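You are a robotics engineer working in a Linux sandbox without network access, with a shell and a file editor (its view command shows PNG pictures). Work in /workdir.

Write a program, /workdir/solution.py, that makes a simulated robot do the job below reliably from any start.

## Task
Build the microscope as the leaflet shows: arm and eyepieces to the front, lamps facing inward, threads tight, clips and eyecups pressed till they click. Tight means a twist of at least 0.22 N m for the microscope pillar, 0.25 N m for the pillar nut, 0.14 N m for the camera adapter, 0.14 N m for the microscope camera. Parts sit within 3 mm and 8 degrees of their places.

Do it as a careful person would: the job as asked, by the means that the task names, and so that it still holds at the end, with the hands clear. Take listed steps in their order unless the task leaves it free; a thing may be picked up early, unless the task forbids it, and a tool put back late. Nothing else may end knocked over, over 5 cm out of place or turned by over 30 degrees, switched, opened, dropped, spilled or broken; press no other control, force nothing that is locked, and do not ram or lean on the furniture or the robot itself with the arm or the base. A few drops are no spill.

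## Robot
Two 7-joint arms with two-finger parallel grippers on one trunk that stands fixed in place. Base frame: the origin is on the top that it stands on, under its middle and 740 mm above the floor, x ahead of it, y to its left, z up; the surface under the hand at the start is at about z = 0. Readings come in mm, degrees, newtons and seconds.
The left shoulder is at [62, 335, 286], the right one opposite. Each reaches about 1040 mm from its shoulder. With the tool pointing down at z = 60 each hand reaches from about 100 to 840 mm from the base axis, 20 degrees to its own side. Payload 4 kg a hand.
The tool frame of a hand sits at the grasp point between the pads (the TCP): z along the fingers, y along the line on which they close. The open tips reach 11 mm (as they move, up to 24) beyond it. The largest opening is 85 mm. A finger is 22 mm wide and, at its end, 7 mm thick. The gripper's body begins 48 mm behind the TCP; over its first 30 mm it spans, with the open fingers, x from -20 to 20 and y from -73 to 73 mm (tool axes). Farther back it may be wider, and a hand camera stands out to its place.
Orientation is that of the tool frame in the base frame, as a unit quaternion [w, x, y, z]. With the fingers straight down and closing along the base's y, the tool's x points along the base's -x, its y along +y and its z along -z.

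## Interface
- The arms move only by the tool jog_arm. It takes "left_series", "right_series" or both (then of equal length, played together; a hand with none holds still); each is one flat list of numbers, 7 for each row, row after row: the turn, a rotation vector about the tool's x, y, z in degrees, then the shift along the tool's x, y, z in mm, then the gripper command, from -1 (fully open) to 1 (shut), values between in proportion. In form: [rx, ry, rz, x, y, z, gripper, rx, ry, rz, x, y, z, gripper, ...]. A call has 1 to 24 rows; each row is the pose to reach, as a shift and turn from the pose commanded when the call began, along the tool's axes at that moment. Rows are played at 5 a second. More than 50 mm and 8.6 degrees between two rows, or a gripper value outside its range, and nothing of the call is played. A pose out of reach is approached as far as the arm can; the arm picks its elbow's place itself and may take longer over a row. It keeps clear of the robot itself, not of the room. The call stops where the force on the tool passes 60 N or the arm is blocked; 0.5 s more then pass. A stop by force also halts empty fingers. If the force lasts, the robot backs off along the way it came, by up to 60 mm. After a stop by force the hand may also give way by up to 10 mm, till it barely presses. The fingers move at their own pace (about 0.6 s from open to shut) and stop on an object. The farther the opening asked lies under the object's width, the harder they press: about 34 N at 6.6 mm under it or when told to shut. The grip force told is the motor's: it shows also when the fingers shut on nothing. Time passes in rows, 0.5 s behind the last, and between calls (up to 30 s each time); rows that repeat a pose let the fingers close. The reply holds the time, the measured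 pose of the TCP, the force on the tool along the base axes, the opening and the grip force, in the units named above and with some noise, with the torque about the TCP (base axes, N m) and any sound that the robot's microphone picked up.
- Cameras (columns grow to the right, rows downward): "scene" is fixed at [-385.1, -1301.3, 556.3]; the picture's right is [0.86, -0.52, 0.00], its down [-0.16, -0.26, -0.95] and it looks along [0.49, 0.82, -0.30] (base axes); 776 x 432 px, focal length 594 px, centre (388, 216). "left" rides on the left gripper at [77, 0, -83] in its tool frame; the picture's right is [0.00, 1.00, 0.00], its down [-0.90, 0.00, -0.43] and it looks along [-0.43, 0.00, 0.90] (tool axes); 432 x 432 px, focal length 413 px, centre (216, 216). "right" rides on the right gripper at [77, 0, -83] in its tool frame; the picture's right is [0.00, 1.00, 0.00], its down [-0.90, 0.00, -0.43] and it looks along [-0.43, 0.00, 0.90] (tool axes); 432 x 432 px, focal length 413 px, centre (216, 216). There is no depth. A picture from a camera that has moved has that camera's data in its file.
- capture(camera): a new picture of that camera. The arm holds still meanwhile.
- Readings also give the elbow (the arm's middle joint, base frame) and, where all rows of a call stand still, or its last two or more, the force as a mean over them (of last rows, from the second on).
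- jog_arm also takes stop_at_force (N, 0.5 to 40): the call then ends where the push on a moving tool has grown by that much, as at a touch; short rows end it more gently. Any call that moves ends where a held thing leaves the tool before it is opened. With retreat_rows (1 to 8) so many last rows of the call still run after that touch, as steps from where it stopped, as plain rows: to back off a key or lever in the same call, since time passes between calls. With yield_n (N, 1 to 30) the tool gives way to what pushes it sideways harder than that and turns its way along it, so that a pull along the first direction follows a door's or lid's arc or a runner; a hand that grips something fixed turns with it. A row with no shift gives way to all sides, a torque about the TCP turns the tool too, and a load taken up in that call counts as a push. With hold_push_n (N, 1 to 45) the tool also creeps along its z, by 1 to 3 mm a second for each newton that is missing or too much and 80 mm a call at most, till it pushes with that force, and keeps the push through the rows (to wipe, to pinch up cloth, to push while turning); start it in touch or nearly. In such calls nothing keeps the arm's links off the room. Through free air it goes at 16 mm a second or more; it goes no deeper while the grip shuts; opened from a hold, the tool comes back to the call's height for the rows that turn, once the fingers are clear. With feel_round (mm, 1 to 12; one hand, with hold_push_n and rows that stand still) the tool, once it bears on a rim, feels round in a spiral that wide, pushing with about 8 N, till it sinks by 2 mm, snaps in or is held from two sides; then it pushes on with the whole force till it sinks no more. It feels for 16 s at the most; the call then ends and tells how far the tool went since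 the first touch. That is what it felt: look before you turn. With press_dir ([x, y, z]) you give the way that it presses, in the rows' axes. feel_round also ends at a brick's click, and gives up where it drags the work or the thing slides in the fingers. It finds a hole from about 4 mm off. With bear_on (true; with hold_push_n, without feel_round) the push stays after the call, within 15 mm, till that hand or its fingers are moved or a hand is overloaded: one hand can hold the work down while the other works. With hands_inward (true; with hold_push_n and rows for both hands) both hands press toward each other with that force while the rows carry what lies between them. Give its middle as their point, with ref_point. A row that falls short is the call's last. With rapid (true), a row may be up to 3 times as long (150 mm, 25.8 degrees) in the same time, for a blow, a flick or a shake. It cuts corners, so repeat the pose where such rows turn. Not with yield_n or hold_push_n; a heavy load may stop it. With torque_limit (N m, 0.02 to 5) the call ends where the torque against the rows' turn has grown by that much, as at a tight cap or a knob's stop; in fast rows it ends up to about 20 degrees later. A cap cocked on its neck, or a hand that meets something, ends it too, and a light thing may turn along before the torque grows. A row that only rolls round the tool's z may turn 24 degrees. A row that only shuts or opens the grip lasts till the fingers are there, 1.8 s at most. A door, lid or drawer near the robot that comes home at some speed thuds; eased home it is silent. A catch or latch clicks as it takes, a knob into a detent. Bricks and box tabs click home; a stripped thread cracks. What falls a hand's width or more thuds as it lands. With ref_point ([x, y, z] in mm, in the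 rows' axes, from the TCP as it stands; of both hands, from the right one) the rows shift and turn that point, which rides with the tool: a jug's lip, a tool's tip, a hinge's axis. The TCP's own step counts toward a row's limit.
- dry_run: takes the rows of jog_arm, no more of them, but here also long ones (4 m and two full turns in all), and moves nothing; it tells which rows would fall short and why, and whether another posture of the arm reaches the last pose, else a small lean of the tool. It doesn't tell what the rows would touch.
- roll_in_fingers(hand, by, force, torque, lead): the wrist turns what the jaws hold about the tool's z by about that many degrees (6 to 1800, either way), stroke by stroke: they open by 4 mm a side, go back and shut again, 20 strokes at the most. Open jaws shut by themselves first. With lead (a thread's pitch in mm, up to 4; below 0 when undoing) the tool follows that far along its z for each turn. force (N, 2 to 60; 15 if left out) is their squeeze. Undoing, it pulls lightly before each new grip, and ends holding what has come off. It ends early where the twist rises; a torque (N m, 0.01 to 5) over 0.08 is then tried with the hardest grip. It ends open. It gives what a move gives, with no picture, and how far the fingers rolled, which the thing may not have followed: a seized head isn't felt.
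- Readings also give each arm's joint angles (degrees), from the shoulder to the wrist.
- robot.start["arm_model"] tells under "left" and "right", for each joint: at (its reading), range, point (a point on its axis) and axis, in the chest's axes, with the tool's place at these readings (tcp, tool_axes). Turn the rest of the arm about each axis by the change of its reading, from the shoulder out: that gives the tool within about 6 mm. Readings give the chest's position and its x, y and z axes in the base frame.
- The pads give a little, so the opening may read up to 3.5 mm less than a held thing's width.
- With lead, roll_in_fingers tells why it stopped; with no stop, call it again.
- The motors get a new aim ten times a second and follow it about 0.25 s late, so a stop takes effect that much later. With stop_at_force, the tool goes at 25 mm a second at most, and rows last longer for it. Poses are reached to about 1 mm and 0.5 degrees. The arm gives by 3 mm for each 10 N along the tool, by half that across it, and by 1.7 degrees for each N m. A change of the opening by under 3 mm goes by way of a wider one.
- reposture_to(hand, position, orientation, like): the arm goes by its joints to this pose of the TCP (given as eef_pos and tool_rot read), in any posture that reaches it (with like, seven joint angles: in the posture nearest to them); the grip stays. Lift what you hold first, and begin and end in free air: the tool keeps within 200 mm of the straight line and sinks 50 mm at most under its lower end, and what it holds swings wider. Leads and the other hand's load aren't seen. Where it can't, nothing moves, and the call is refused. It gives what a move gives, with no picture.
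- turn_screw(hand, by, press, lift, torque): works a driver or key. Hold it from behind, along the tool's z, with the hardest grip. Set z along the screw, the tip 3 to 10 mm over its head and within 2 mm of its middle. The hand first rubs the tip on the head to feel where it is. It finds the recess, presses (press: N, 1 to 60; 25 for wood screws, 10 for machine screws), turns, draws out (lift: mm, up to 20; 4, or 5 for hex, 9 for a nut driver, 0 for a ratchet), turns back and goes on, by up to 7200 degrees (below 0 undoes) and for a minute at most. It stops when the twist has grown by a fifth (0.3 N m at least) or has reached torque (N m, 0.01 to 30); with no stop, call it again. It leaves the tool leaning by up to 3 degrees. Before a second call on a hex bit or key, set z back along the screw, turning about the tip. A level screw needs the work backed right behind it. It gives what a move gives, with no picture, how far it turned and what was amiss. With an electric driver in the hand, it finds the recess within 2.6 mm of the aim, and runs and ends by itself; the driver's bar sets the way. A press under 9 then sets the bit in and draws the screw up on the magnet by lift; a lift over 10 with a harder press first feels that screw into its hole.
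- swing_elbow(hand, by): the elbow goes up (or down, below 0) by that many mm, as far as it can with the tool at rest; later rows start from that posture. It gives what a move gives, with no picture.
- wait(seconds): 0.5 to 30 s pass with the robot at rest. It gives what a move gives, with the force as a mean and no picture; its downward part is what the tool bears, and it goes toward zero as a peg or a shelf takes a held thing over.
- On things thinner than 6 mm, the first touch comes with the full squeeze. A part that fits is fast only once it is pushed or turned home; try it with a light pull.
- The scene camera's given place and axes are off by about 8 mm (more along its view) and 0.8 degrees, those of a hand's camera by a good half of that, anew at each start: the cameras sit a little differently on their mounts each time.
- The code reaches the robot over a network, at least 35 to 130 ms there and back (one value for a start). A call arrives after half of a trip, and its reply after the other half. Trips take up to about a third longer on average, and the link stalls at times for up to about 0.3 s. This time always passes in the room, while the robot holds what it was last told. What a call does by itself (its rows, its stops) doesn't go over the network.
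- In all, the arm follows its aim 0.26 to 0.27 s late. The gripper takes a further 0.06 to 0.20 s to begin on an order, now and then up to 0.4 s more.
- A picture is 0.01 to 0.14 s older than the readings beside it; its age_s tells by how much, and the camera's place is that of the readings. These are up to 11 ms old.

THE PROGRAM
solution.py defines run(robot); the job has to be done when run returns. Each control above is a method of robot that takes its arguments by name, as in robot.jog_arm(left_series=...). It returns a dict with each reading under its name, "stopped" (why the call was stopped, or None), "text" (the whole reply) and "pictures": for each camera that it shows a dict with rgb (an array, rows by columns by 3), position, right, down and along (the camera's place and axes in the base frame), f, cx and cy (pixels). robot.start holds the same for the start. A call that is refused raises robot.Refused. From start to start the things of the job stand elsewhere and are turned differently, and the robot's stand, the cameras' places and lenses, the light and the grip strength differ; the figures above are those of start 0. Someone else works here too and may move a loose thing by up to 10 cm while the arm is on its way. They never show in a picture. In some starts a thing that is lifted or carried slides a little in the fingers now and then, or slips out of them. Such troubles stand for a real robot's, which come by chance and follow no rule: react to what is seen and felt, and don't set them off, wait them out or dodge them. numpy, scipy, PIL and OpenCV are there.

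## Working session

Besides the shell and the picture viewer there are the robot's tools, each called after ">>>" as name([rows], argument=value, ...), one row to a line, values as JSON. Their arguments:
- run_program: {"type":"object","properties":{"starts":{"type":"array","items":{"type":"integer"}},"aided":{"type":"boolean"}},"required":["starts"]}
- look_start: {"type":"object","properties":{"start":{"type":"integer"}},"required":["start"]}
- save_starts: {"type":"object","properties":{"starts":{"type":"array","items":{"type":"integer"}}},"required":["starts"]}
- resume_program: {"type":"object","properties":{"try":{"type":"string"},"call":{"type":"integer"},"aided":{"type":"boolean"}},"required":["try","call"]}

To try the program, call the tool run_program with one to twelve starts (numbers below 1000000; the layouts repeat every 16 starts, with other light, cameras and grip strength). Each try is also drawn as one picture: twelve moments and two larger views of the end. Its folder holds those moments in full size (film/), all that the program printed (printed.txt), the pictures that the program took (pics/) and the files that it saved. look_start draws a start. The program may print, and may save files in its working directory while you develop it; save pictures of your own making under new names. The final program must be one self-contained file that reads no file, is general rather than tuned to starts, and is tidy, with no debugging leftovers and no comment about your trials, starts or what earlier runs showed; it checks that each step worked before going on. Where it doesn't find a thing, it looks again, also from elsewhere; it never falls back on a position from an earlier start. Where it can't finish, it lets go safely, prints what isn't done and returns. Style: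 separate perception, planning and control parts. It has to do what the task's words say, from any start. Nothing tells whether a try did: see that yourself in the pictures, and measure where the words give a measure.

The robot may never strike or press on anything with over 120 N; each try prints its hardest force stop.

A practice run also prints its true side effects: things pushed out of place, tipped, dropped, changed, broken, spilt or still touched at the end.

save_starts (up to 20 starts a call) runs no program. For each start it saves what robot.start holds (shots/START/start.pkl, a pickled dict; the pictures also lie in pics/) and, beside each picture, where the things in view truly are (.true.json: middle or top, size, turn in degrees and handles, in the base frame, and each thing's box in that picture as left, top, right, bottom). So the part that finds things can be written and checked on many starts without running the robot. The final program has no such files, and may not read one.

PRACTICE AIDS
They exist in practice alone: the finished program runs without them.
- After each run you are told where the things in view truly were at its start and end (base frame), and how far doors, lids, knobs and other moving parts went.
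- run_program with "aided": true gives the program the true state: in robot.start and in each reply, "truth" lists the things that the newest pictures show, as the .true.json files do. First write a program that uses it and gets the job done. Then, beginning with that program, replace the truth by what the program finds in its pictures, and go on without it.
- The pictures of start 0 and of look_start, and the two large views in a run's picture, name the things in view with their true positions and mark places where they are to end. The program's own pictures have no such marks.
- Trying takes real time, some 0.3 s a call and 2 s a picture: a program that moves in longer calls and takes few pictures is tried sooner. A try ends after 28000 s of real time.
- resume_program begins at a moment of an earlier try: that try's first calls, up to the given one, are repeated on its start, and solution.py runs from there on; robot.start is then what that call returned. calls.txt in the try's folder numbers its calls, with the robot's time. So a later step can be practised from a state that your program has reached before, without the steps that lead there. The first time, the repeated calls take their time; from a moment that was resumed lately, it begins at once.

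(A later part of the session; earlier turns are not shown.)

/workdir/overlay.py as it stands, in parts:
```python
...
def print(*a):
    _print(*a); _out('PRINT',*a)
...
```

```bash
cd /workdir; cut -c1-230 runs/032_start51/log.txt | head -230
```

```text
   8     22 strength [33.2, 30.1]
  97    147 mount left [-0.76 -5.02 -3.29 -0.06  0.32 -0.1 ]
  97    147 mount right [-4.74 -1.57 -0.17 -0.39  0.29 -0.03]
  97    147 parts; missing [] racks 2 cpu 106 clip 216,-249,6 L0 q0.84 | clip 210,-290,6 L0 q0.84 | disc 206,-179,12 L0 q0.82 | head 105,-750,0 L0 q0.72 | sleeve 490,-551,0 L0 q0.70 | arm 459,-353,0 L0 q0.61 | zoom 108,-515,0 L0 q
 123    230 mount left [-0.82 -5.22 -3.29 -0.07  0.32 -0.09]
 123    230 mount right [-4.74 -1.58 -0.17 -0.4   0.29 -0.02]
 123    230 locate base [0.15 0.09 0.   0.   0.   0.05] 0.70 851 k0123_0
 123    230 ===== fit the stage disc real 457 cpu 119
 125    242 not reached right True 45 30 right hand would fall short: row 8 (row 8: joint 6 at its end (1 is at the shoulder); short by 4.0 mm and 1.0 degrees; another posture of the arm reaches the last pose)
 127    242 plan disc right grip 0 tilt 45 az 60 len 4.60 cost 2.90
 132    256 seen disc [ 0.1   0.08 -0.   -0.    0.   -0.  ] 0.41 k0132_1
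 140    268 grip 57.90 40.3 [ 0.13 -0.03  0.28] [-0.04 -0.07  0.16 -0.09 -0.11 -0.14]
 142    270 in hand [-0.27 -0.89  0.36 -0.2  -0.17 -0.  ] 0.43 k0142_2
 147    282 hold 0.61 57.90 k0147_3
 150    284 hold 0.62 57.90 k0150_4
 150    284 locate base [-0.22  0.72  0.    0.    0.    0.03] 0.72 568 k0150_5
 163    300   lower -2.50 True [ 0.61  0.8   0.38  0.13 -0.24 -0.09] 
 164    301   force [ 2.44  1.01 -0.53] at [ 0.52  0.75  0.58  0.13 -0.24 -0.09] 
 166    303   lower -3.00 True [ 0.68  0.61 -0.5  -0.02  0.01 -0.1 ] 
 168    306   force [ 0.82 -0.53  3.41] at [ 0.67  0.75 -0.59 -0.02  0.12 -0.14] 
 176    315 after [ 0.19  0.2  -1.12  0.12  0.06 -0.  ] 0.85 223 k0176_6
 176    315 ===== fit the first clip real 538 cpu 130
 178    315 plan clip right grip 0 tilt 25 az 60 len 5.78 cost 2.53
 181    329 seen clip [ 0.11 -0.43  0.    0.   -0.   -0.26] 0.80 k0181_7
 196    345 grip 11.80 40.5 [ 0.38 -0.01 -0.17] [ 0.08 -0.22  0.07  0.09 -0.01 -0.08]
 198    346 in hand [-0.11 -0.22  0.72 -0.15  0.1   0.01] 0.63 k0198_8
 202    353 hold 0.88 11.80 k0202_9
 205    355 hold 0.92 11.80 k0205_10
 205    355 locate base [ 0.13 -1.21 -0.   -0.   -0.    0.03] 0.67 812 k0205_11
 218    370   lower 2.30 False [ 0.07  0.56  1.68  0.12 -0.22  0.35] 
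 219    371   force [0.03 0.1  0.42] at [ 0.17  0.56  1.98  0.12 -0.22  0.35] 
 220    372   SOUND snap
 220    372   lower -3.00 True [ 0.05  0.4  -0.02  0.16 -0.35  0.21] snap
 222    375   force [0.99 0.64 4.06] at [ 0.01  0.33 -0.11  0.06 -0.12  0.34] snap
 231    385 after [ 0.08  0.1  -0.08 -0.04  0.02  0.13] 0.76 173 k0231_12
 231    385 ===== straighten the first clip real 603 cpu 138
 237    396 locate first clip [-0.07  0.59  0.   -0.    0.    0.5 ] 0.83 348 k0237_13
 237    396 skew first clip 0.50
 237    396 ===== fit the second clip real 611 cpu 139
 239    396 plan clip right grip 0 tilt 25 az 30 len 5.78 cost 2.67
 243    403 seen clip [-0.64 -0.39  0.    0.   -0.   -0.46] 0.72 k0243_14
 255    417 grip 12.00 40.8 [ 0.31 -0.13  0.06] [ 0.23 -0.32 -0.66  0.03 -0.07  0.41]
 257    418 in hand [-0.11 -0.26  0.63 -0.02  0.03  0.  ] 0.58 k0257_15
 262    426 hold 0.68 12.00 k0262_16
 265    428 hold 0.72 12.00 k0265_17
 265    428 locate base [-0.56  0.09  0.   -0.    0.   -0.02] 0.78 429 k0265_18
 278    443   lower 2.30 False [-0.33  0.36  2.29  0.07 -0.06  0.11] 
 279    444   force [0.3  0.05 0.36] at [-0.23  0.36  2.39  0.07 -0.06  0.11] 
 280    446   SOUND snap
 280    446   lower -3.00 True [-0.05  0.34 -0.31  0.18 -0.03  0.08] snap
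 282    449   force [1.54 0.14 4.28] at [ 0.04  0.38 -0.32  0.1  -0.17  0.11] snap
 291    459 after [-0.09  0.23 -0.17 -0.02  0.1   0.58] 0.84 142 k0291_19
 291    459 ===== straighten the second clip real 663 cpu 143
 297    470 locate second clip [ 0.46  0.63 -0.   -0.    0.    0.5 ] 0.82 342 k0297_20
 297    470 skew second clip 0.50
 297    470 ===== fit the first lamp real 671 cpu 143
 300    477 plan lamp left grip 0 tilt -25 az 0 len 18.08 cost 2.28
 304    486 seen lamp [ 0.74  0.4  -0.04  0.69 -0.17  0.62] 0.72 k0304_21
 318    503 grip 16.10 40.6 [-0.1  -0.07  0.03] [ 0.04  0.06 -0.12 -0.37  0.1   0.04]
 320    504 in hand [ 0.43 -0.39 -0.32 -0.12 -0.54  0.21] 0.51 k0320_22
 324    511 hold 0.83 16.10 k0324_23
 328    514 hold 0.85 16.10 k0328_24
 328    514 locate base [ 0.73 -0.33  0.    0.    0.    0.15] 0.77 310 k0328_25
 341    529   lower 17.00 False [-0.45  0.07 16.56  0.    0.09 -0.19] 
 342    530   force [-0.14  0.65 -0.09] at [-0.35  0.07 16.66  0.    0.09 -0.19] 
 343    532   lower 4.00 False [-0.45  0.27  4.16  0.    0.09 -0.19] 
 344    533   force [-0.25  0.05  0.21] at [-0.45  0.17  4.06  0.    0.09 -0.19] 
 345    535   lower -3.00 False [-0.25 -0.53 -0.84  0.    0.09 -0.19] 
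 346    536   force [-1.39  0.3   3.27] at [-0.25 -0.53 -0.84  0.    0.09 -0.19] 
 347    538   lower -3.84 True [-0.35 -0.53 -0.84  0.    0.09 -0.19] 
 349    540   force [-1.62  0.08  4.32] at [-0.25 -0.43 -0.84  0.    0.09 -0.19] 
 358    550 after [ 0.53  0.04 -0.09  0.04  0.32 -0.11] 0.60 373 k0358_26
 358    550 ===== fit the second lamp real 737 cpu 150
 362    560 plan lamp right grip 0 tilt 15 az 180 len 18.16 cost 1.85
 365    568 seen lamp [-0.53 -0.2  -0.36  0.59  0.35  1.11] 0.60 k0365_27
 374    581 grip 16.20 40.5 [-0.33  0.02  0.04] [-0.16 -0.15  0.01  0.09  0.06  0.14]
 376    582 in hand [-0.19  0.07 -0.07 -0.05  0.27  0.02] 0.25 k0376_28
 381    594 hold 0.52 16.20 k0381_29
 385    597 hold 0.42 16.20 k0385_30
 385    597 locate base [-0.12  1.38 -0.    0.   -0.   -0.1 ] 0.77 604 k0385_31
 398    613   lower 17.00 True [-0.53  0.75 19.32  0.1   0.06 -0.24] 
 399    614   force [-1.72  0.26  0.99] at [-0.28  0.65 19.61  0.11  0.24 -0.32] 
 400    616   lower 4.00 False [-0.97  0.15  3.11  0.1   0.23 -0.24] 
 401    617   force [-3.05  0.21  0.55] at [-0.98  0.15  3.01  0.11  0.24 -0.32] 
 403    620   lower -3.00 False [-1.23  0.25 -1.18  0.1   0.06 -0.24] 
 404    621   force [-0.31  0.06  1.45] at [-1.23  0.35 -1.18  0.1   0.06 -0.24] 
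 405    622   lower -4.18 True [-1.23  0.35 -1.18  0.1   0.06 -0.24] 
 407    625   force [-1.43  0.23  4.68] at [-1.18  0.21 -1.29 -0.05  0.24 -0.34] 
 416    635 after [ 0.47  0.38 -0.58 -0.04  0.12 -0.6 ] 0.52 371 k0416_32
 416    635 ===== fit the pillar real 801 cpu 155
 418    635 plan pillar right grip 0 tilt 0 az 345 len 34.00 cost 1.50
 421    643 seen pillar [ 0.88  0.5   0.   -0.    0.    0.  ] 0.53 k0421_33
 435    661 grip 21.80 40.8 [-0.19 -0.52  0.07] [-0.32  0.2   0.08 -0.1   0.13 -0.41]
 437    662 in hand [-0.48  0.63 -0.47  0.08  0.19  0.  ] 0.45 k0437_34
 442    670 hold 0.62 21.80 k0442_35
 445    673 hold 0.67 21.80 k0445_36
 445    673 locate base [-0.34 -0.51  0.   -0.    0.   -0.03] 0.78 423 k0445_37
 458    687   lower 9.50 False [ 1.   -1.24 10.11 -0.09 -0.32 -0.06] 
 459    688   force [-0.01 -0.24  0.44] at [ 1.03 -1.15 10.31 -0.09 -0.32 -0.06] 
 460    690   lower 3.40 True [ 1.45 -0.74  6.11 -0.09 -0.32 -0.06] 
 462    693   force [0.33 0.19 7.  ] at [ 1.54 -0.77  6.11 -0.09 -0.32 -0.06] 
 463    697   stroke 121 False 5.61 [-3.9 -1.6 -2.2] [-0.03 -0.03  0.04] [-1.6 -0.1] 
 476    719   stroke 296 False 5.42 [-6.5  3.3  3.9] [-0.07 -0.11  0.01] [-1.07 -0.3 ] 
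 492    744   stroke 476 False 4.23 [-3.1  0.4  3.8] [0.08 0.05 0.  ] [-0.77 -0.73] 
 508    767   stroke 656 False 2.82 [-2.1 -2.8  2.7] [ 0.04 -0.02  0.03] [-0.28  0.09] 
 524    792   stroke 837 False 1.72 [-1.9  1.   5.6] [0.05 0.06 0.04] [-0.26 -0.38] 
 540    815   stroke 1017 False 2.52 [-1.1  0.4  5.6] [0.02 0.08 0.03] [-0.03 -0.33] 
 556    839   stroke 1196 False 1.72 [0.  0.3 3.7] [-0.01  0.04  0.01] [-0.35 -0.73] 
 572    863   stroke 1370 False 0.72 [-2.8  1.3  5.6] [-0.01  0.07  0.  ] [-0.28 -0.54] 
 588    885   stroke 1416 True 0.42 [0.4 0.4 2.1] [-0.04  0.01 -0.1 ] [0.72 0.4 ] 
 601    901   force [-0.45 -0.84  0.66] at [ 413.22 -516.52   20.22   -0.13   -0.1   -49.17] 
 605    906   tighten 0.13 0.11 [-0.25 -0.18  0.25] -66.33 [  0.02  -0.21 188.5 ] 
 606    907   force [-0.49 -0.48 -0.17] at [ 413.52 -516.73   20.22   -0.15   -0.22  -51.43] 
 610    912   tighten 0.17 0.14 [ 0.15 -0.57  0.05] -68.49 [  0.02  -0.21 188.5 ] 
 611    913   force [ 0.13 -0.95 -0.22] at [ 413.2  -516.52   20.22   -0.13   -0.1   -53.49] 
 615    918   tighten 0.20 0.17 [-2.68 -0.57 -0.09] -70.21 [  0.12  -0.21 188.5 ] 
 616    919   force [-2.67 -0.89 -0.2 ] at [ 413.29 -516.53   20.22   -0.13   -0.1   -55.21] 
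 621    925   tighten 0.23 0.26 [-0.05 -0.55 -3.61] -71.45 [  0.02  -0.21 188.5 ] 
 622    926   force [ 0.07 -0.54 -3.7 ] at [ 413.49 -516.75   20.22   -0.15   -0.22  -56.45] 
 626    931   tighten 0.24 0.25 [-0.16 -0.58 -0.08] -72.75 [  0.02  -0.21 188.5 ] 
 627    932   force [-0.15 -0.65  0.06] at [ 413.48 -516.75   20.22   -0.15   -0.22  -57.75] 
 631    936   tighten 0.27 0.27 [ 0.14 -2.67 -0.55] -73.74 [  0.02  -0.11 188.5 ] 
 632    938   force [-0.12 -2.72 -0.22] at [ 413.25 -516.96   20.22   -0.27   -0.21  -58.74] 
 637    943   tighten 0.26 0.27 [ 0.44 -0.35 -0.49] -74.63 [  0.02  -0.21 188.5 ] 
 638    944   force [-0.23 -0.44 -0.3 ] at [ 413.24 -517.06   20.22   -0.27   -0.21  -59.63] 
 642    948   tighten 0.28 0.29 [ 0.05 -0.37 -3.39] -75.37 [  0.02  -0.21 188.5 ] 
 643    950   force [-0.03 -0.29 -3.52] at [ 413.24 -517.06   20.22   -0.27   -0.21  -60.37] 
 647    954   tighten 0.30 0.31 [-0.2   2.46 -0.23] -76.35 [  0.02  -0.31 188.5 ] 
 648    955   force [-0.26  2.72 -0.75] at [ 413.16 -516.63   20.22   -0.13   -0.1   -61.51] 
 653    961   tighten 0.32 0.33 [-0.21 -0.53 -0.35] -77.66 [  0.02  -0.11 188.5 ] 
 654    962   force [-0.34 -0.79 -0.53] at [ 413.45 -516.67   20.22   -0.15   -0.22  -62.66] 
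 658    966   tighten 0.29 0.32 [ 0.03 -2.5  -0.57] -78.55 [  0.02  -0.11 188.5 ] 
 659    967   force [ 0.08 -2.42 -0.75] at [ 413.5  -517.2    20.22   -0.29   -0.33  -63.55] 
 664    973   tighten 0.33 0.35 [ 0.47 -0.4  -0.03] -79.45 [  0.02  -0.11 188.5 ] 
 665    974   force [-0.28 -0.43 -0.03] at [ 413.49 -517.2    20.22   -0.29   -0.33  -64.45] 
 669    978   tighten 0.32 0.34 [ 0.04 -0.24 -0.28] -80.67 [  0.02  -0.21 188.5 ] 
 670    979   force [-0.12 -0.53  0.07] at [ 413.47 -517.31   20.22   -0.29   -0.33  -65.67] 
 674    984   tighten 0.34 0.40 [-0.02 -0.07  0.04] -81.56 [  0.02  -0.21 188.5 ] 
 675    985   force [ 0.01 -0.37 -0.17] at [ 413.46 -517.31   20.22   -0.29   -0.33  -66.56] 
 679    990   tighten 0.38 0.38 [-0.1  -0.26 -0.11] -82.46 [  0.02  -0.21 188.5 ] 
 687   1000 after [ 0.09 -0.06 -1.51 -0.09  0.08  0.  ] 0.64 327 k0687_38
 687   1000 ===== tighten the pillar real 1128 cpu 159
 687   1000 ===== fit the riser sleeve real 1128 cpu 159
 689   1000 plan sleeve right grip 0 tilt 55 az 240 len 26.86 cost 3.34
 692   1010 seen sleeve [ 1.04  1.66 -0.    0.    0.    0.  ] 0.60 k0692_39
 707   1028 grip 33.30 41.0 [ 0.11 -0.11  0.02] [-0.24  0.34  0.24 -0.01 -0.04 -0.35]
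 709   1029 in hand [-0.16  0.02 -0.16 -0.07  0.19 -0.02] 0.77 k0709_40
 714   1038 hold 0.77 33.30 k0714_41
 717   1040 hold 0.77 33.30 k0717_42
 717   1040 locate base [0. 0. 0. 0. 0. 0.] 0.00 0 k0717_43
 724   1048   lower 186 False [ -0.63   0.74 185.72  -0.03  -0.24   0.24] 
 728   1053   lower 178 False [  0.99   1.25 178.87   0.61  -0.52  -0.1 ] 
 729   1054   force [1.41 2.34 0.96] at [  1.02   1.19 178.77   0.57  -0.54  -0.01] 
 731   1058   lower 133.29 True [  1.59   1.49 134.13   0.38  -0.53   0.06] 
 733   1061   force [1.73 4.17 0.93] at [  1.     1.48 131.3    0.37  -0.3    0.16] 
 735   1063   force [0.62 3.06 0.63] at [  1.38   1.15 130.47   0.29  -0.17   0.13] 
 737   1067   lower 85.33 True [ 0.74  1.59 88.79 -0.04 -0.   -0.01] 
 739   1070   force [2.64 1.56 0.77] at [ 0.54  1.73 83.51  0.03 -0.03  0.18] 
 742   1072 hold 0.79 33.30 k0742_44
 743   1073   force [ 0.61  0.22 -0.01] at [ 1.19  1.57 83.31  0.01 -0.09 -0.04] 
 744   1076   lower 38.31 False [ 1.31  1.19 38.41  0.08  0.    0.09] 
 745   1077   force [0.81 2.69 0.6 ] at [ 1.31  1.19 38.31  0.08  0.    0.09] 
 747   1080   lower 4.00 False [0.81 2.29 4.61 0.08 0.   0.09] 
 748   1081   force [ 0.76 -0.01 -0.08] at [ 0.84  1.99  4.59 -0.04 -0.   -0.01] 
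 749   1084   lower -3.00 True [ 1.24  1.39  0.19 -0.04 -0.   -0.01] 
 751   1086   force [-0.41  2.14  5.89] at [1.31 1.49 0.11 0.08 0.   0.09] 
 753   1088   force [-0.19  2.    5.77] at [1.31 1.49 0.11 0.08 0.   0.09] 
 755   1090   lower -3.00 True [1.11 1.59 0.11 0.08 0.   0.09] 
 757   1093   force [-0.29  0.33  7.96] at [ 1.2   1.44  0.1  -0.01 -0.05  0.04] 
 766   1103 after [ 1.14  1.45 -0.66 -0.33  0.29  0.  ] 0.63 466 k0766_45
 766   1103 ===== fit the focus arm real 1242 cpu 166
 768   1103 plan arm right grip 0 tilt 0 az 270 len 18.00 cost 1.74
 771   1113 seen arm [-0.09  0.29  0.    0.   -0.   -0.03] 0.62 k0771_46
 783   1128 grip 67.80 40.9 [-1.25 -0.23  3.63] [ 0.61  0.08 -0.55  0.08 -0.4  -0.03]
 785   1129 in hand [ 0.27  0.55 -0.22  0.6  -0.11 -0.04] 0.48 k0785_47
 789   1136 hold 0.93 67.80 k0789_48
 792   1139 hold 0.88 67.80 k0792_49
 792   1139 locate base [ 0.29  0.24 -0.    0.    0.    0.01] 0.85 227 k0792_50
 799   1147   lower 82 False [-0.51 -0.33 81.56 -0.24  0.32 -0.24] 
 806   1155   lower 74 False [ 0.42 -0.48 73.19 -0.32  0.08  0.09] 
 807   1156   force [-0.5   0.29  0.21] at [ 0.42 -0.48 73.19 -0.32  0.08  0.09] 
 808   1159   lower 28.19 False [ 0.32  0.42 28.79 -0.32  0.08  0.09] 
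 809   1160   force [-0.73 -0.92  0.41] at [ 0.32  0.42 28.79 -0.32  0.08  0.09] 
 810   1162   lower 4.00 False [ 0.16 -0.08  3.27 -0.32  0.24  0.09] 
 811   1163   force [-0.84  0.15  0.52] at [ 0.32 -0.08  3.19 -0.32  0.08  0.09] 
 812   1165   lower -3.00 True [ 0.22 -0.38  0.29 -0.32  0.08  0.09] 
 814   1168   force [-1.26 -0.41  4.25] at [ 0.29  0.2   0.3  -0.24 -0.    0.09] 
 822   1177 after [ 0.42 -0.13  0.01  0.04 -0.74  0.31] 0.55 1744 k0822_51
 822   1177 ===== straighten the focus arm real 1310 cpu 172
 828   1185 locate focus arm [ 0.11 -0.65  0.   -0.   -0.    0.46] 0.55 2391 k0828_52
 828   1185 skew focus arm 0.46
 828   1185 ===== fit the collar real 1317 cpu 173
 830   1185 plan collar right grip 0 tilt 0 az 0 len 17.00 cost 1.40
 834   1193 seen collar [-0.06  0.17  0.    0.    0.    0.  ] 0.44 k0834_53
 847   1208 grip 37.40 41.2 [-0.32  0.19  0.13] [-0.   -0.36 -0.2   0.11  0.    0.23]
 849   1210 in hand [-0.43  0.44 -1.37 -0.04  0.47  0.  ] 0.51 k0849_54
 854   1218 hold 0.87 37.40 k0854_55
 857   1220 hold 0.94 37.40 k0857_56
 857   1220 locate base [ 0.26 -0.53 -0.    0.   -0.    0.  ] 0.78 116 k0857_57
 864   1229   lower 22 False [ 1.1   0.45 21.6  -0.34 -0.23 -0.19] 
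 871   1236   lower 14 False [-0.4  -0.04 13.3   0.34  0.23 -0.19] 
 872   1238   force [-0.08  0.06 -0.08] at [-0.3  -0.19 13.5   0.23  0.23 -0.19] 
 873   1239   lower 4.00 False [-0.4  -0.14  3.6   0.34  0.23 -0.19] 
 874   1240   force [-0.1  -0.11 -0.26] at [-0.3  -0.29  3.8   0.23  0.23 -0.19] 
 875   1242   lower -3.00 True [ 0.4  -0.39  0.1   0.23  0.23 -0.19] 
 877   1245   force [-0.67 -0.25  2.94] at [ 0.45 -0.44  0.    0.34  0.11 -0.19] 
 886   1255 after [ 0.06 -0.18 -0.53 -0.03  0.1   0.  ] 0.79 319 k0886_58
 886   1255 ===== fit the pillar nut real 1374 cpu 176
 889   1259 plan nut left grip 0 tilt -15 az 255 len 10.76 cost 5.80 via [ 540. -260.] up 1.00
 893   1270 seen nut [ 0.32  0.16  0.   -0.    0.   -0.  ] 0.63 k0893_59
 901   1282 grip 39.60 40.4 [-0.16 -0.11  0.17] [-0.3  -0.05 -0.12  0.1  -0.01 -0.07]
 903   1283 in hand [-0.06  0.02  0.08 -0.11  0.08 -0.  ] 0.34 k0903_60
 908   1291 hold 0.90 39.60 k0908_61
 927   1319 plan nut right grip 0 tilt 0 az 0 len 12.60 cost 1.40
 931   1328 seen nut [-0.43 -0.45  0.    0.   -0.   -0.  ] 0.46 k0931_62
 943   1342 grip 39.70 40.6 [ 0.12 -0.12  0.44] [ 0.68  0.35  0.19 -0.16 -0.28 -0.27]
 945   1344 in hand [ 0.6  -0.06  0.9   0.23  1.8  -0.  ] 0.30 k0945_63
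 950   1352 hold 0.63 39.70 k0950_64
 953   1355 hold 0.63 39.70 k0953_65
 953   1355 locate base [ 0.18 -0.31 -0.   -0.   -0.   -0.01] 0.78 110 k0953_66
 966   1369   lower 6.50 True [ 0.04 -0.1  10.8   0.   -0.05  0.04] 
 968   1372   force [-1.47 -1.62  4.19] at [ 0.14 -0.6   9.   -0.23 -0.05 -0.08] 
 970   1374   lower 6.50 True [ 0.09 -0.55  9.   -0.11  0.06 -0.08] 
 971   1375   force [ 1.7  -0.08  0.07] at [-0.06 -0.55  9.   -0.11 -0.05 -0.08] 
 972   1376   lower 6 True [-0.01 -0.6   9.   -0.23  0.06 -0.08] 
 974   1379   force [-0.34 -1.97  4.29] at [ 0.09 -0.5   9.   -0.23  0.06 -0.08] 
 976   1381   force [ 1.41 -0.81  3.9 ] at [ 0.04 -0.6   9.   -0.23 -0.05 -0.08] 
 977   1382   lower 6 True [-0.01 -0.6   9.   -0.23  0.06 -0.08] 
 979   1385   force [1.19 0.18 3.82] at [ 0.04 -0.6   9.   -0.23 -0.05 -0.08] 
 980   1389   stroke 120 False 8.60 [-0.4  0.4  3.5] [-0.01  0.02  0.04] [-0.55 -0.7 ] 
```

```bash
cd /workdir && cut -c1-200 runs/032_start51/log.txt | sed -n '231,300p' | grep -v force; python3 - <<'EOF'
import cv2,glob,numpy as np
fs=sorted(glob.glob('/workdir/runs/032_start51/keep/k1*.jpg'))[:6]
ims=[cv2.imread(f) for f in fs]; print(fs)
w=max(i.shape[1] for i in ims); cv2.imwrite('/workdir/tmp/a.png',np.hstack(ims)[:,:1800])
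EOF
```

```text
 996   1413   stroke 296 False 8.52 [-0.3  0.6  2.7] [-0.02  0.04  0.02] [-0.17 -0.38] 
1012   1437   stroke 476 False 7.82 [-2.5  0.6  4.1] [0.   0.08 0.  ] [0.18 0.32] 
1028   1462   stroke 656 False 7.12 [-0.4  1.   3.6] [0.02 0.   0.05] [ 0.12 -0.46] 
1044   1486   stroke 835 False 5.62 [1.1 0.4 3.4] [0.04 0.08 0.06] [0.2  0.03] 
1060   1510   stroke 1015 False 4.72 [ 1.3 -1.6  1.9] [0.07 0.14 0.04] [ 0.33 -0.18] 
1076   1535   stroke 1196 False 4.62 [ 1.7 -0.3  4.4] [0.07 0.08 0.06] [0.37 0.28] 
1092   1559   stroke 1372 False 4.02 [-0.8 -0.6  2.4] [0.03 0.   0.05] [0.59 0.88] 
1108   1583   stroke 1553 False 2.41 [-0.5  0.2  5. ] [-0.02  0.07  0.03] [-0.25 -0.57] 
1124   1607   stroke 1734 False 1.11 [-1.6  2.2  3. ] [0.01 0.07 0.03] [0.62 0.56] 
1140   1632   stroke 1913 False 1.02 [0.6 0.2 2.8] [-0.11  0.06  0.02] [0.57 0.41] 
1156   1656   stroke 2090 False 0.02 [ 2.2 -0.6  4.4] [0.03 0.09 0.04] [0.22 0.24] 
1173   1682   stroke 2175 True 0.22 [-0.3 -0.6  1. ] [ 0.01 -0.03 -0.16] [ 0.92 -0.24] 
1191   1703   tighten 0.09 0.17 [ 2.27 -1.28  0.45] -17.13 [ 0.36 -0.28 25.1 ] 
1197   1710   tighten 0.10 0.18 [ 0.21 -0.59 -3.49] -19.58 [ 0.36 -0.28 25.1 ] 
1202   1716   tighten 0.14 0.23 [ 0.06 -0.58 -3.53] -22.26 [ 0.36 -0.28 25.  ] 
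1207   1722   tighten 0.11 0.20 [-0.22 -0.21  0.09] -24.49 [ 0.36 -0.28 24.9 ] 
1212   1728   tighten 0.13 0.24 [ 0.15  0.22 -2.9 ] -26.82 [ 0.36 -0.28 24.8 ] 
1217   1734   tighten 0.15 0.24 [-2.24  0.85 -2.26] -29.19 [ 0.76 -0.38 24.8 ] 
1223   1741   tighten 0.17 0.25 [ 0.22  0.16 -3.14] -30.96 [ 0.56 -0.28 24.8 ] 
1228   1747   tighten 0.20 0.26 [ 2.7  -0.71 -3.67] -32.99 [ 0.36 -0.38 24.8 ] 
1234   1754   tighten 0.18 0.34 [ 0.1  -2.66 -3.04] -34.80 [ 0.46 -0.28 24.8 ] 
1240   1760   tighten 0.22 0.35 [-2.75 -1.28 -2.03] -36.36 [ 0.56 -0.28 24.8 ] 
1246   1767   tighten 0.25 0.34 [-0.21 -1.37 -2.89] -37.70 [ 0.46 -0.28 24.8 ] 
1251   1772   tighten 0.25 0.38 [ 1.97 -1.63 -3.44] -39.15 [ 0.26 -0.28 24.9 ] 
1257   1779   tighten 0.27 0.43 [-0.64  2.62 -3.07] -39.99 [ 0.46 -0.48 24.9 ] 
1263   1785   tighten 0.26 0.38 [ 0.08 -0.29 -2.58] -41.11 [ 0.46 -0.38 24.9 ] 
1268   1791   tighten 0.27 0.38 [-0.06  0.13 -2.82] -41.94 [ 0.46 -0.38 25.  ] 
1273   1796   tighten 0.26 0.40 [-0.16  2.79 -2.89] -43.07 [ 0.46 -0.48 25.  ] 
1279   1803   tighten 0.25 0.36 [-0.28 -2.77 -0.1 ] -44.05 [ 0.46 -0.18 25.  ] 
1296   1823   tighten 0.24 0.35 [ 2.74 -0.44 -0.13] -46.41 [ 0.08 -0.01 26.  ] 
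1302   1829   tighten 0.31 0.45 [-0.05 -0.2   0.15] -47.65 [ 0.18 -0.11 26.  ] 
1307   1835   tighten 0.44 0.47 [-0.16  0.12  0.28] -48.57 [ 0.18 -0.11 26.  ] 
1315   1844 after [-0.18  0.1   0.63 -0.03 -0.02 -0.  ] 0.33 481 k1315_67
1325   1857 in guide [ 0.11 -0.2   2.   -0.   -0.    0.  ] 0.39 k1325_68
1325   1857 PRINT Trying to fit the pillar nut: the nut has not stayed in its seat.
1334   1874 in guide [ 0.16 -0.27  2.   -0.   -0.    0.  ] 0.39 k1334_69
1344   1895 parts; missing ['nut'] racks 2 cpu 208 head 105,-750,0 L0 q0.72 | zoom 108,-515,0 L0 q0.64 | eyepiece 194,-734,0 L0 q0.64 | eyepiece 188,-592,0 L0 q0.64 | adapter 395,-687,0 L0 q0.59 | rel
1433   2038 parts; missing ['nut'] racks 1 cpu 280 head 105,-750,0 L0 q0.72 | zoom 108,-515,0 L0 q0.64 | eyepiece 194,-734,0 L0 q0.64 | eyepiece 188,-592,0 L0 q0.64 | adapter 395,-687,0 L0 q0.59 | rel
1433   2038 PRINT Trying to fit the pillar nut: the nut is not to be seen.
1521   2195 parts; missing ['nut'] racks 1 cpu 334 head 105,-750,0 L0 q0.72 | zoom 108,-515,0 L0 q0.64 | eyepiece 194,-734,0 L0 q0.64 | eyepiece 188,-592,0 L0 q0.64 | adapter 395,-687,0 L0 q0.59 | rel
1521   2195 PRINT Trying to fit the pillar nut: the nut is not to be seen.
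1605   2350 parts; missing ['nut'] racks 1 cpu 393 head 105,-750,0 L0 q0.72 | zoom 108,-515,0 L0 q0.64 | eyepiece 194,-734,0 L0 q0.64 | eyepiece 188,-592,0 L0 q0.64 | adapter 395,-687,0 L0 q0.59 | rel
1605   2350 PRINT Trying to fit the pillar nut: the nut is not to be seen.
1688   2506 parts; missing ['nut'] racks 1 cpu 465 head 105,-750,0 L0 q0.72 | zoom 108,-515,0 L0 q0.64 | eyepiece 194,-734,0 L0 q0.64 | eyepiece 188,-592,0 L0 q0.64 | adapter 395,-687,0 L0 q0.59 | rel
1688   2506 PRINT Trying to fit the pillar nut: the nut is not to be seen.
1774   2662 parts; missing ['nut'] racks 1 cpu 533 head 105,-750,0 L0 q0.72 | zoom 108,-515,0 L0 q0.64 | eyepiece 194,-734,0 L0 q0.64 | eyepiece 188,-592,0 L0 q0.64 | adapter 395,-687,0 L0 q0.59 | rel
1774   2662 PRINT Trying to fit the pillar nut: the nut is not to be seen.
1858   2818 parts; missing ['nut'] racks 1 cpu 589 head 105,-750,0 L0 q0.72 | zoom 108,-515,0 L0 q0.64 | eyepiece 194,-734,0 L0 q0.64 | eyepiece 188,-592,0 L0 q0.64 | adapter 395,-687,0 L0 q0.59 | rel
1858   2818 PRINT Trying to fit the pillar nut: the nut is not to be seen.
1939   2968 parts; missing ['nut'] racks 1 cpu 654 head 105,-750,0 L0 q0.72 | zoom 108,-515,0 L0 q0.64 | eyepiece 194,-734,0 L0 q0.64 | eyepiece 188,-592,0 L0 q0.64 | adapter 395,-687,0 L0 q0.59 | rel
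['/workdir/runs/032_start51/keep/k1315_67.jpg', '/workdir/runs/032_start51/keep/k1325_68.jpg', '/workdir/runs/032_start51/keep/k1334_69.jpg']
```

View /workdir/tmp/a.png

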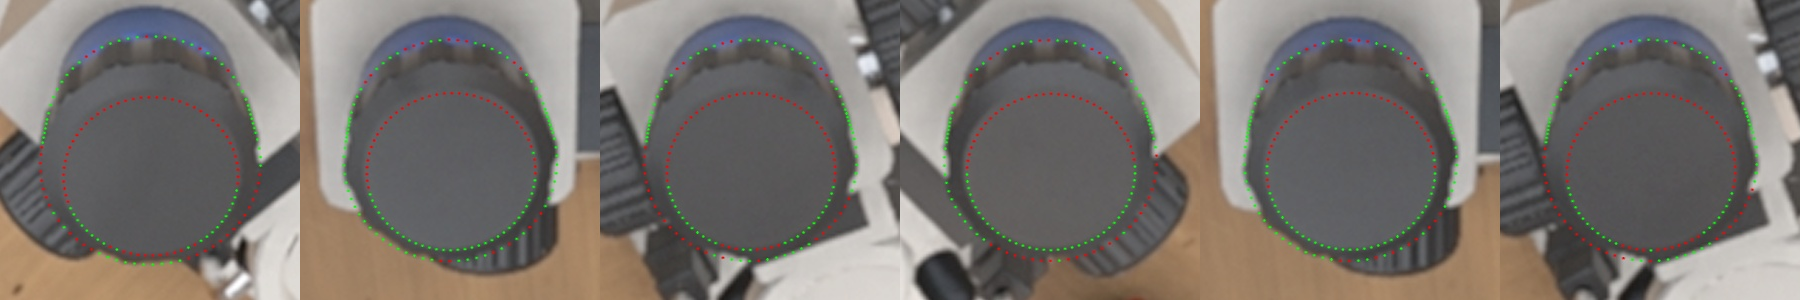

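```bash
cd /workdir; ls; wc -l src/*; ls runs | tail -20; free -m; ps aux --sort=-%mem | head -5
```

```text
cal.py
crop.py
d2.py
dev.py
devlib.py
dims.py
e1.py
e2.py
ed.py
lib.py
lst.py
meas.py
mk.py
mk.sh
mont.py
overlay.py
pics
pm.py
runs
s1.py
shots
solution.py
src
start0
sv.py
t1.py
t2.py
t3.py
t4.py
t5.py
tmp
x0.py
x1.py
x2.py
    16 src/00_head.py
   215 src/10_geometry.py
   240 src/20_models.py
   326 src/30_vision.py
    92 src/34_calibration.py
   412 src/36_finding.py
   468 src/50_planning.py
   155 src/60_control.py
   256 src/62_crew.py
   437 src/64_fitter.py
   220 src/70_job.py
  2837 total
029_start19
029_start22
029_start31
030_start32
030_start33
030_start35
030_start37
030_start39
030_start40
030_start41
030_start42
030_start44
030_start45
030_start46
030_start47
031_start32
032_start51
032_start55
032_start58
032_start60
               total        used        free      shared  buff/cache   available
Mem:            3987         358        3308          13         547        3628
Swap:              0           0           0
USER       PID %CPU %MEM    VSZ   RSS TTY      STAT START   TIME COMMAND
root         1  0.8  0.3  67560 13380 ?        S<Ll 00:51   0:56 /process_api --firecracker-init --addr 0.0.0.0:2024 --max-ws-buffer-size 32768 --block-local-connections --log-vsock-port 5002 --control-vsock-port 5001 --listen-vsock-port 2024 --tcp-readiness-only --auth-required
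agent    21260  0.0  0.1   7112  4220 ?        R    02:45   0:00 ps aux --sort=-%mem
agent    21246  0.0  0.0   7696  3404 ?        S    02:45   0:00 sleep 60
```

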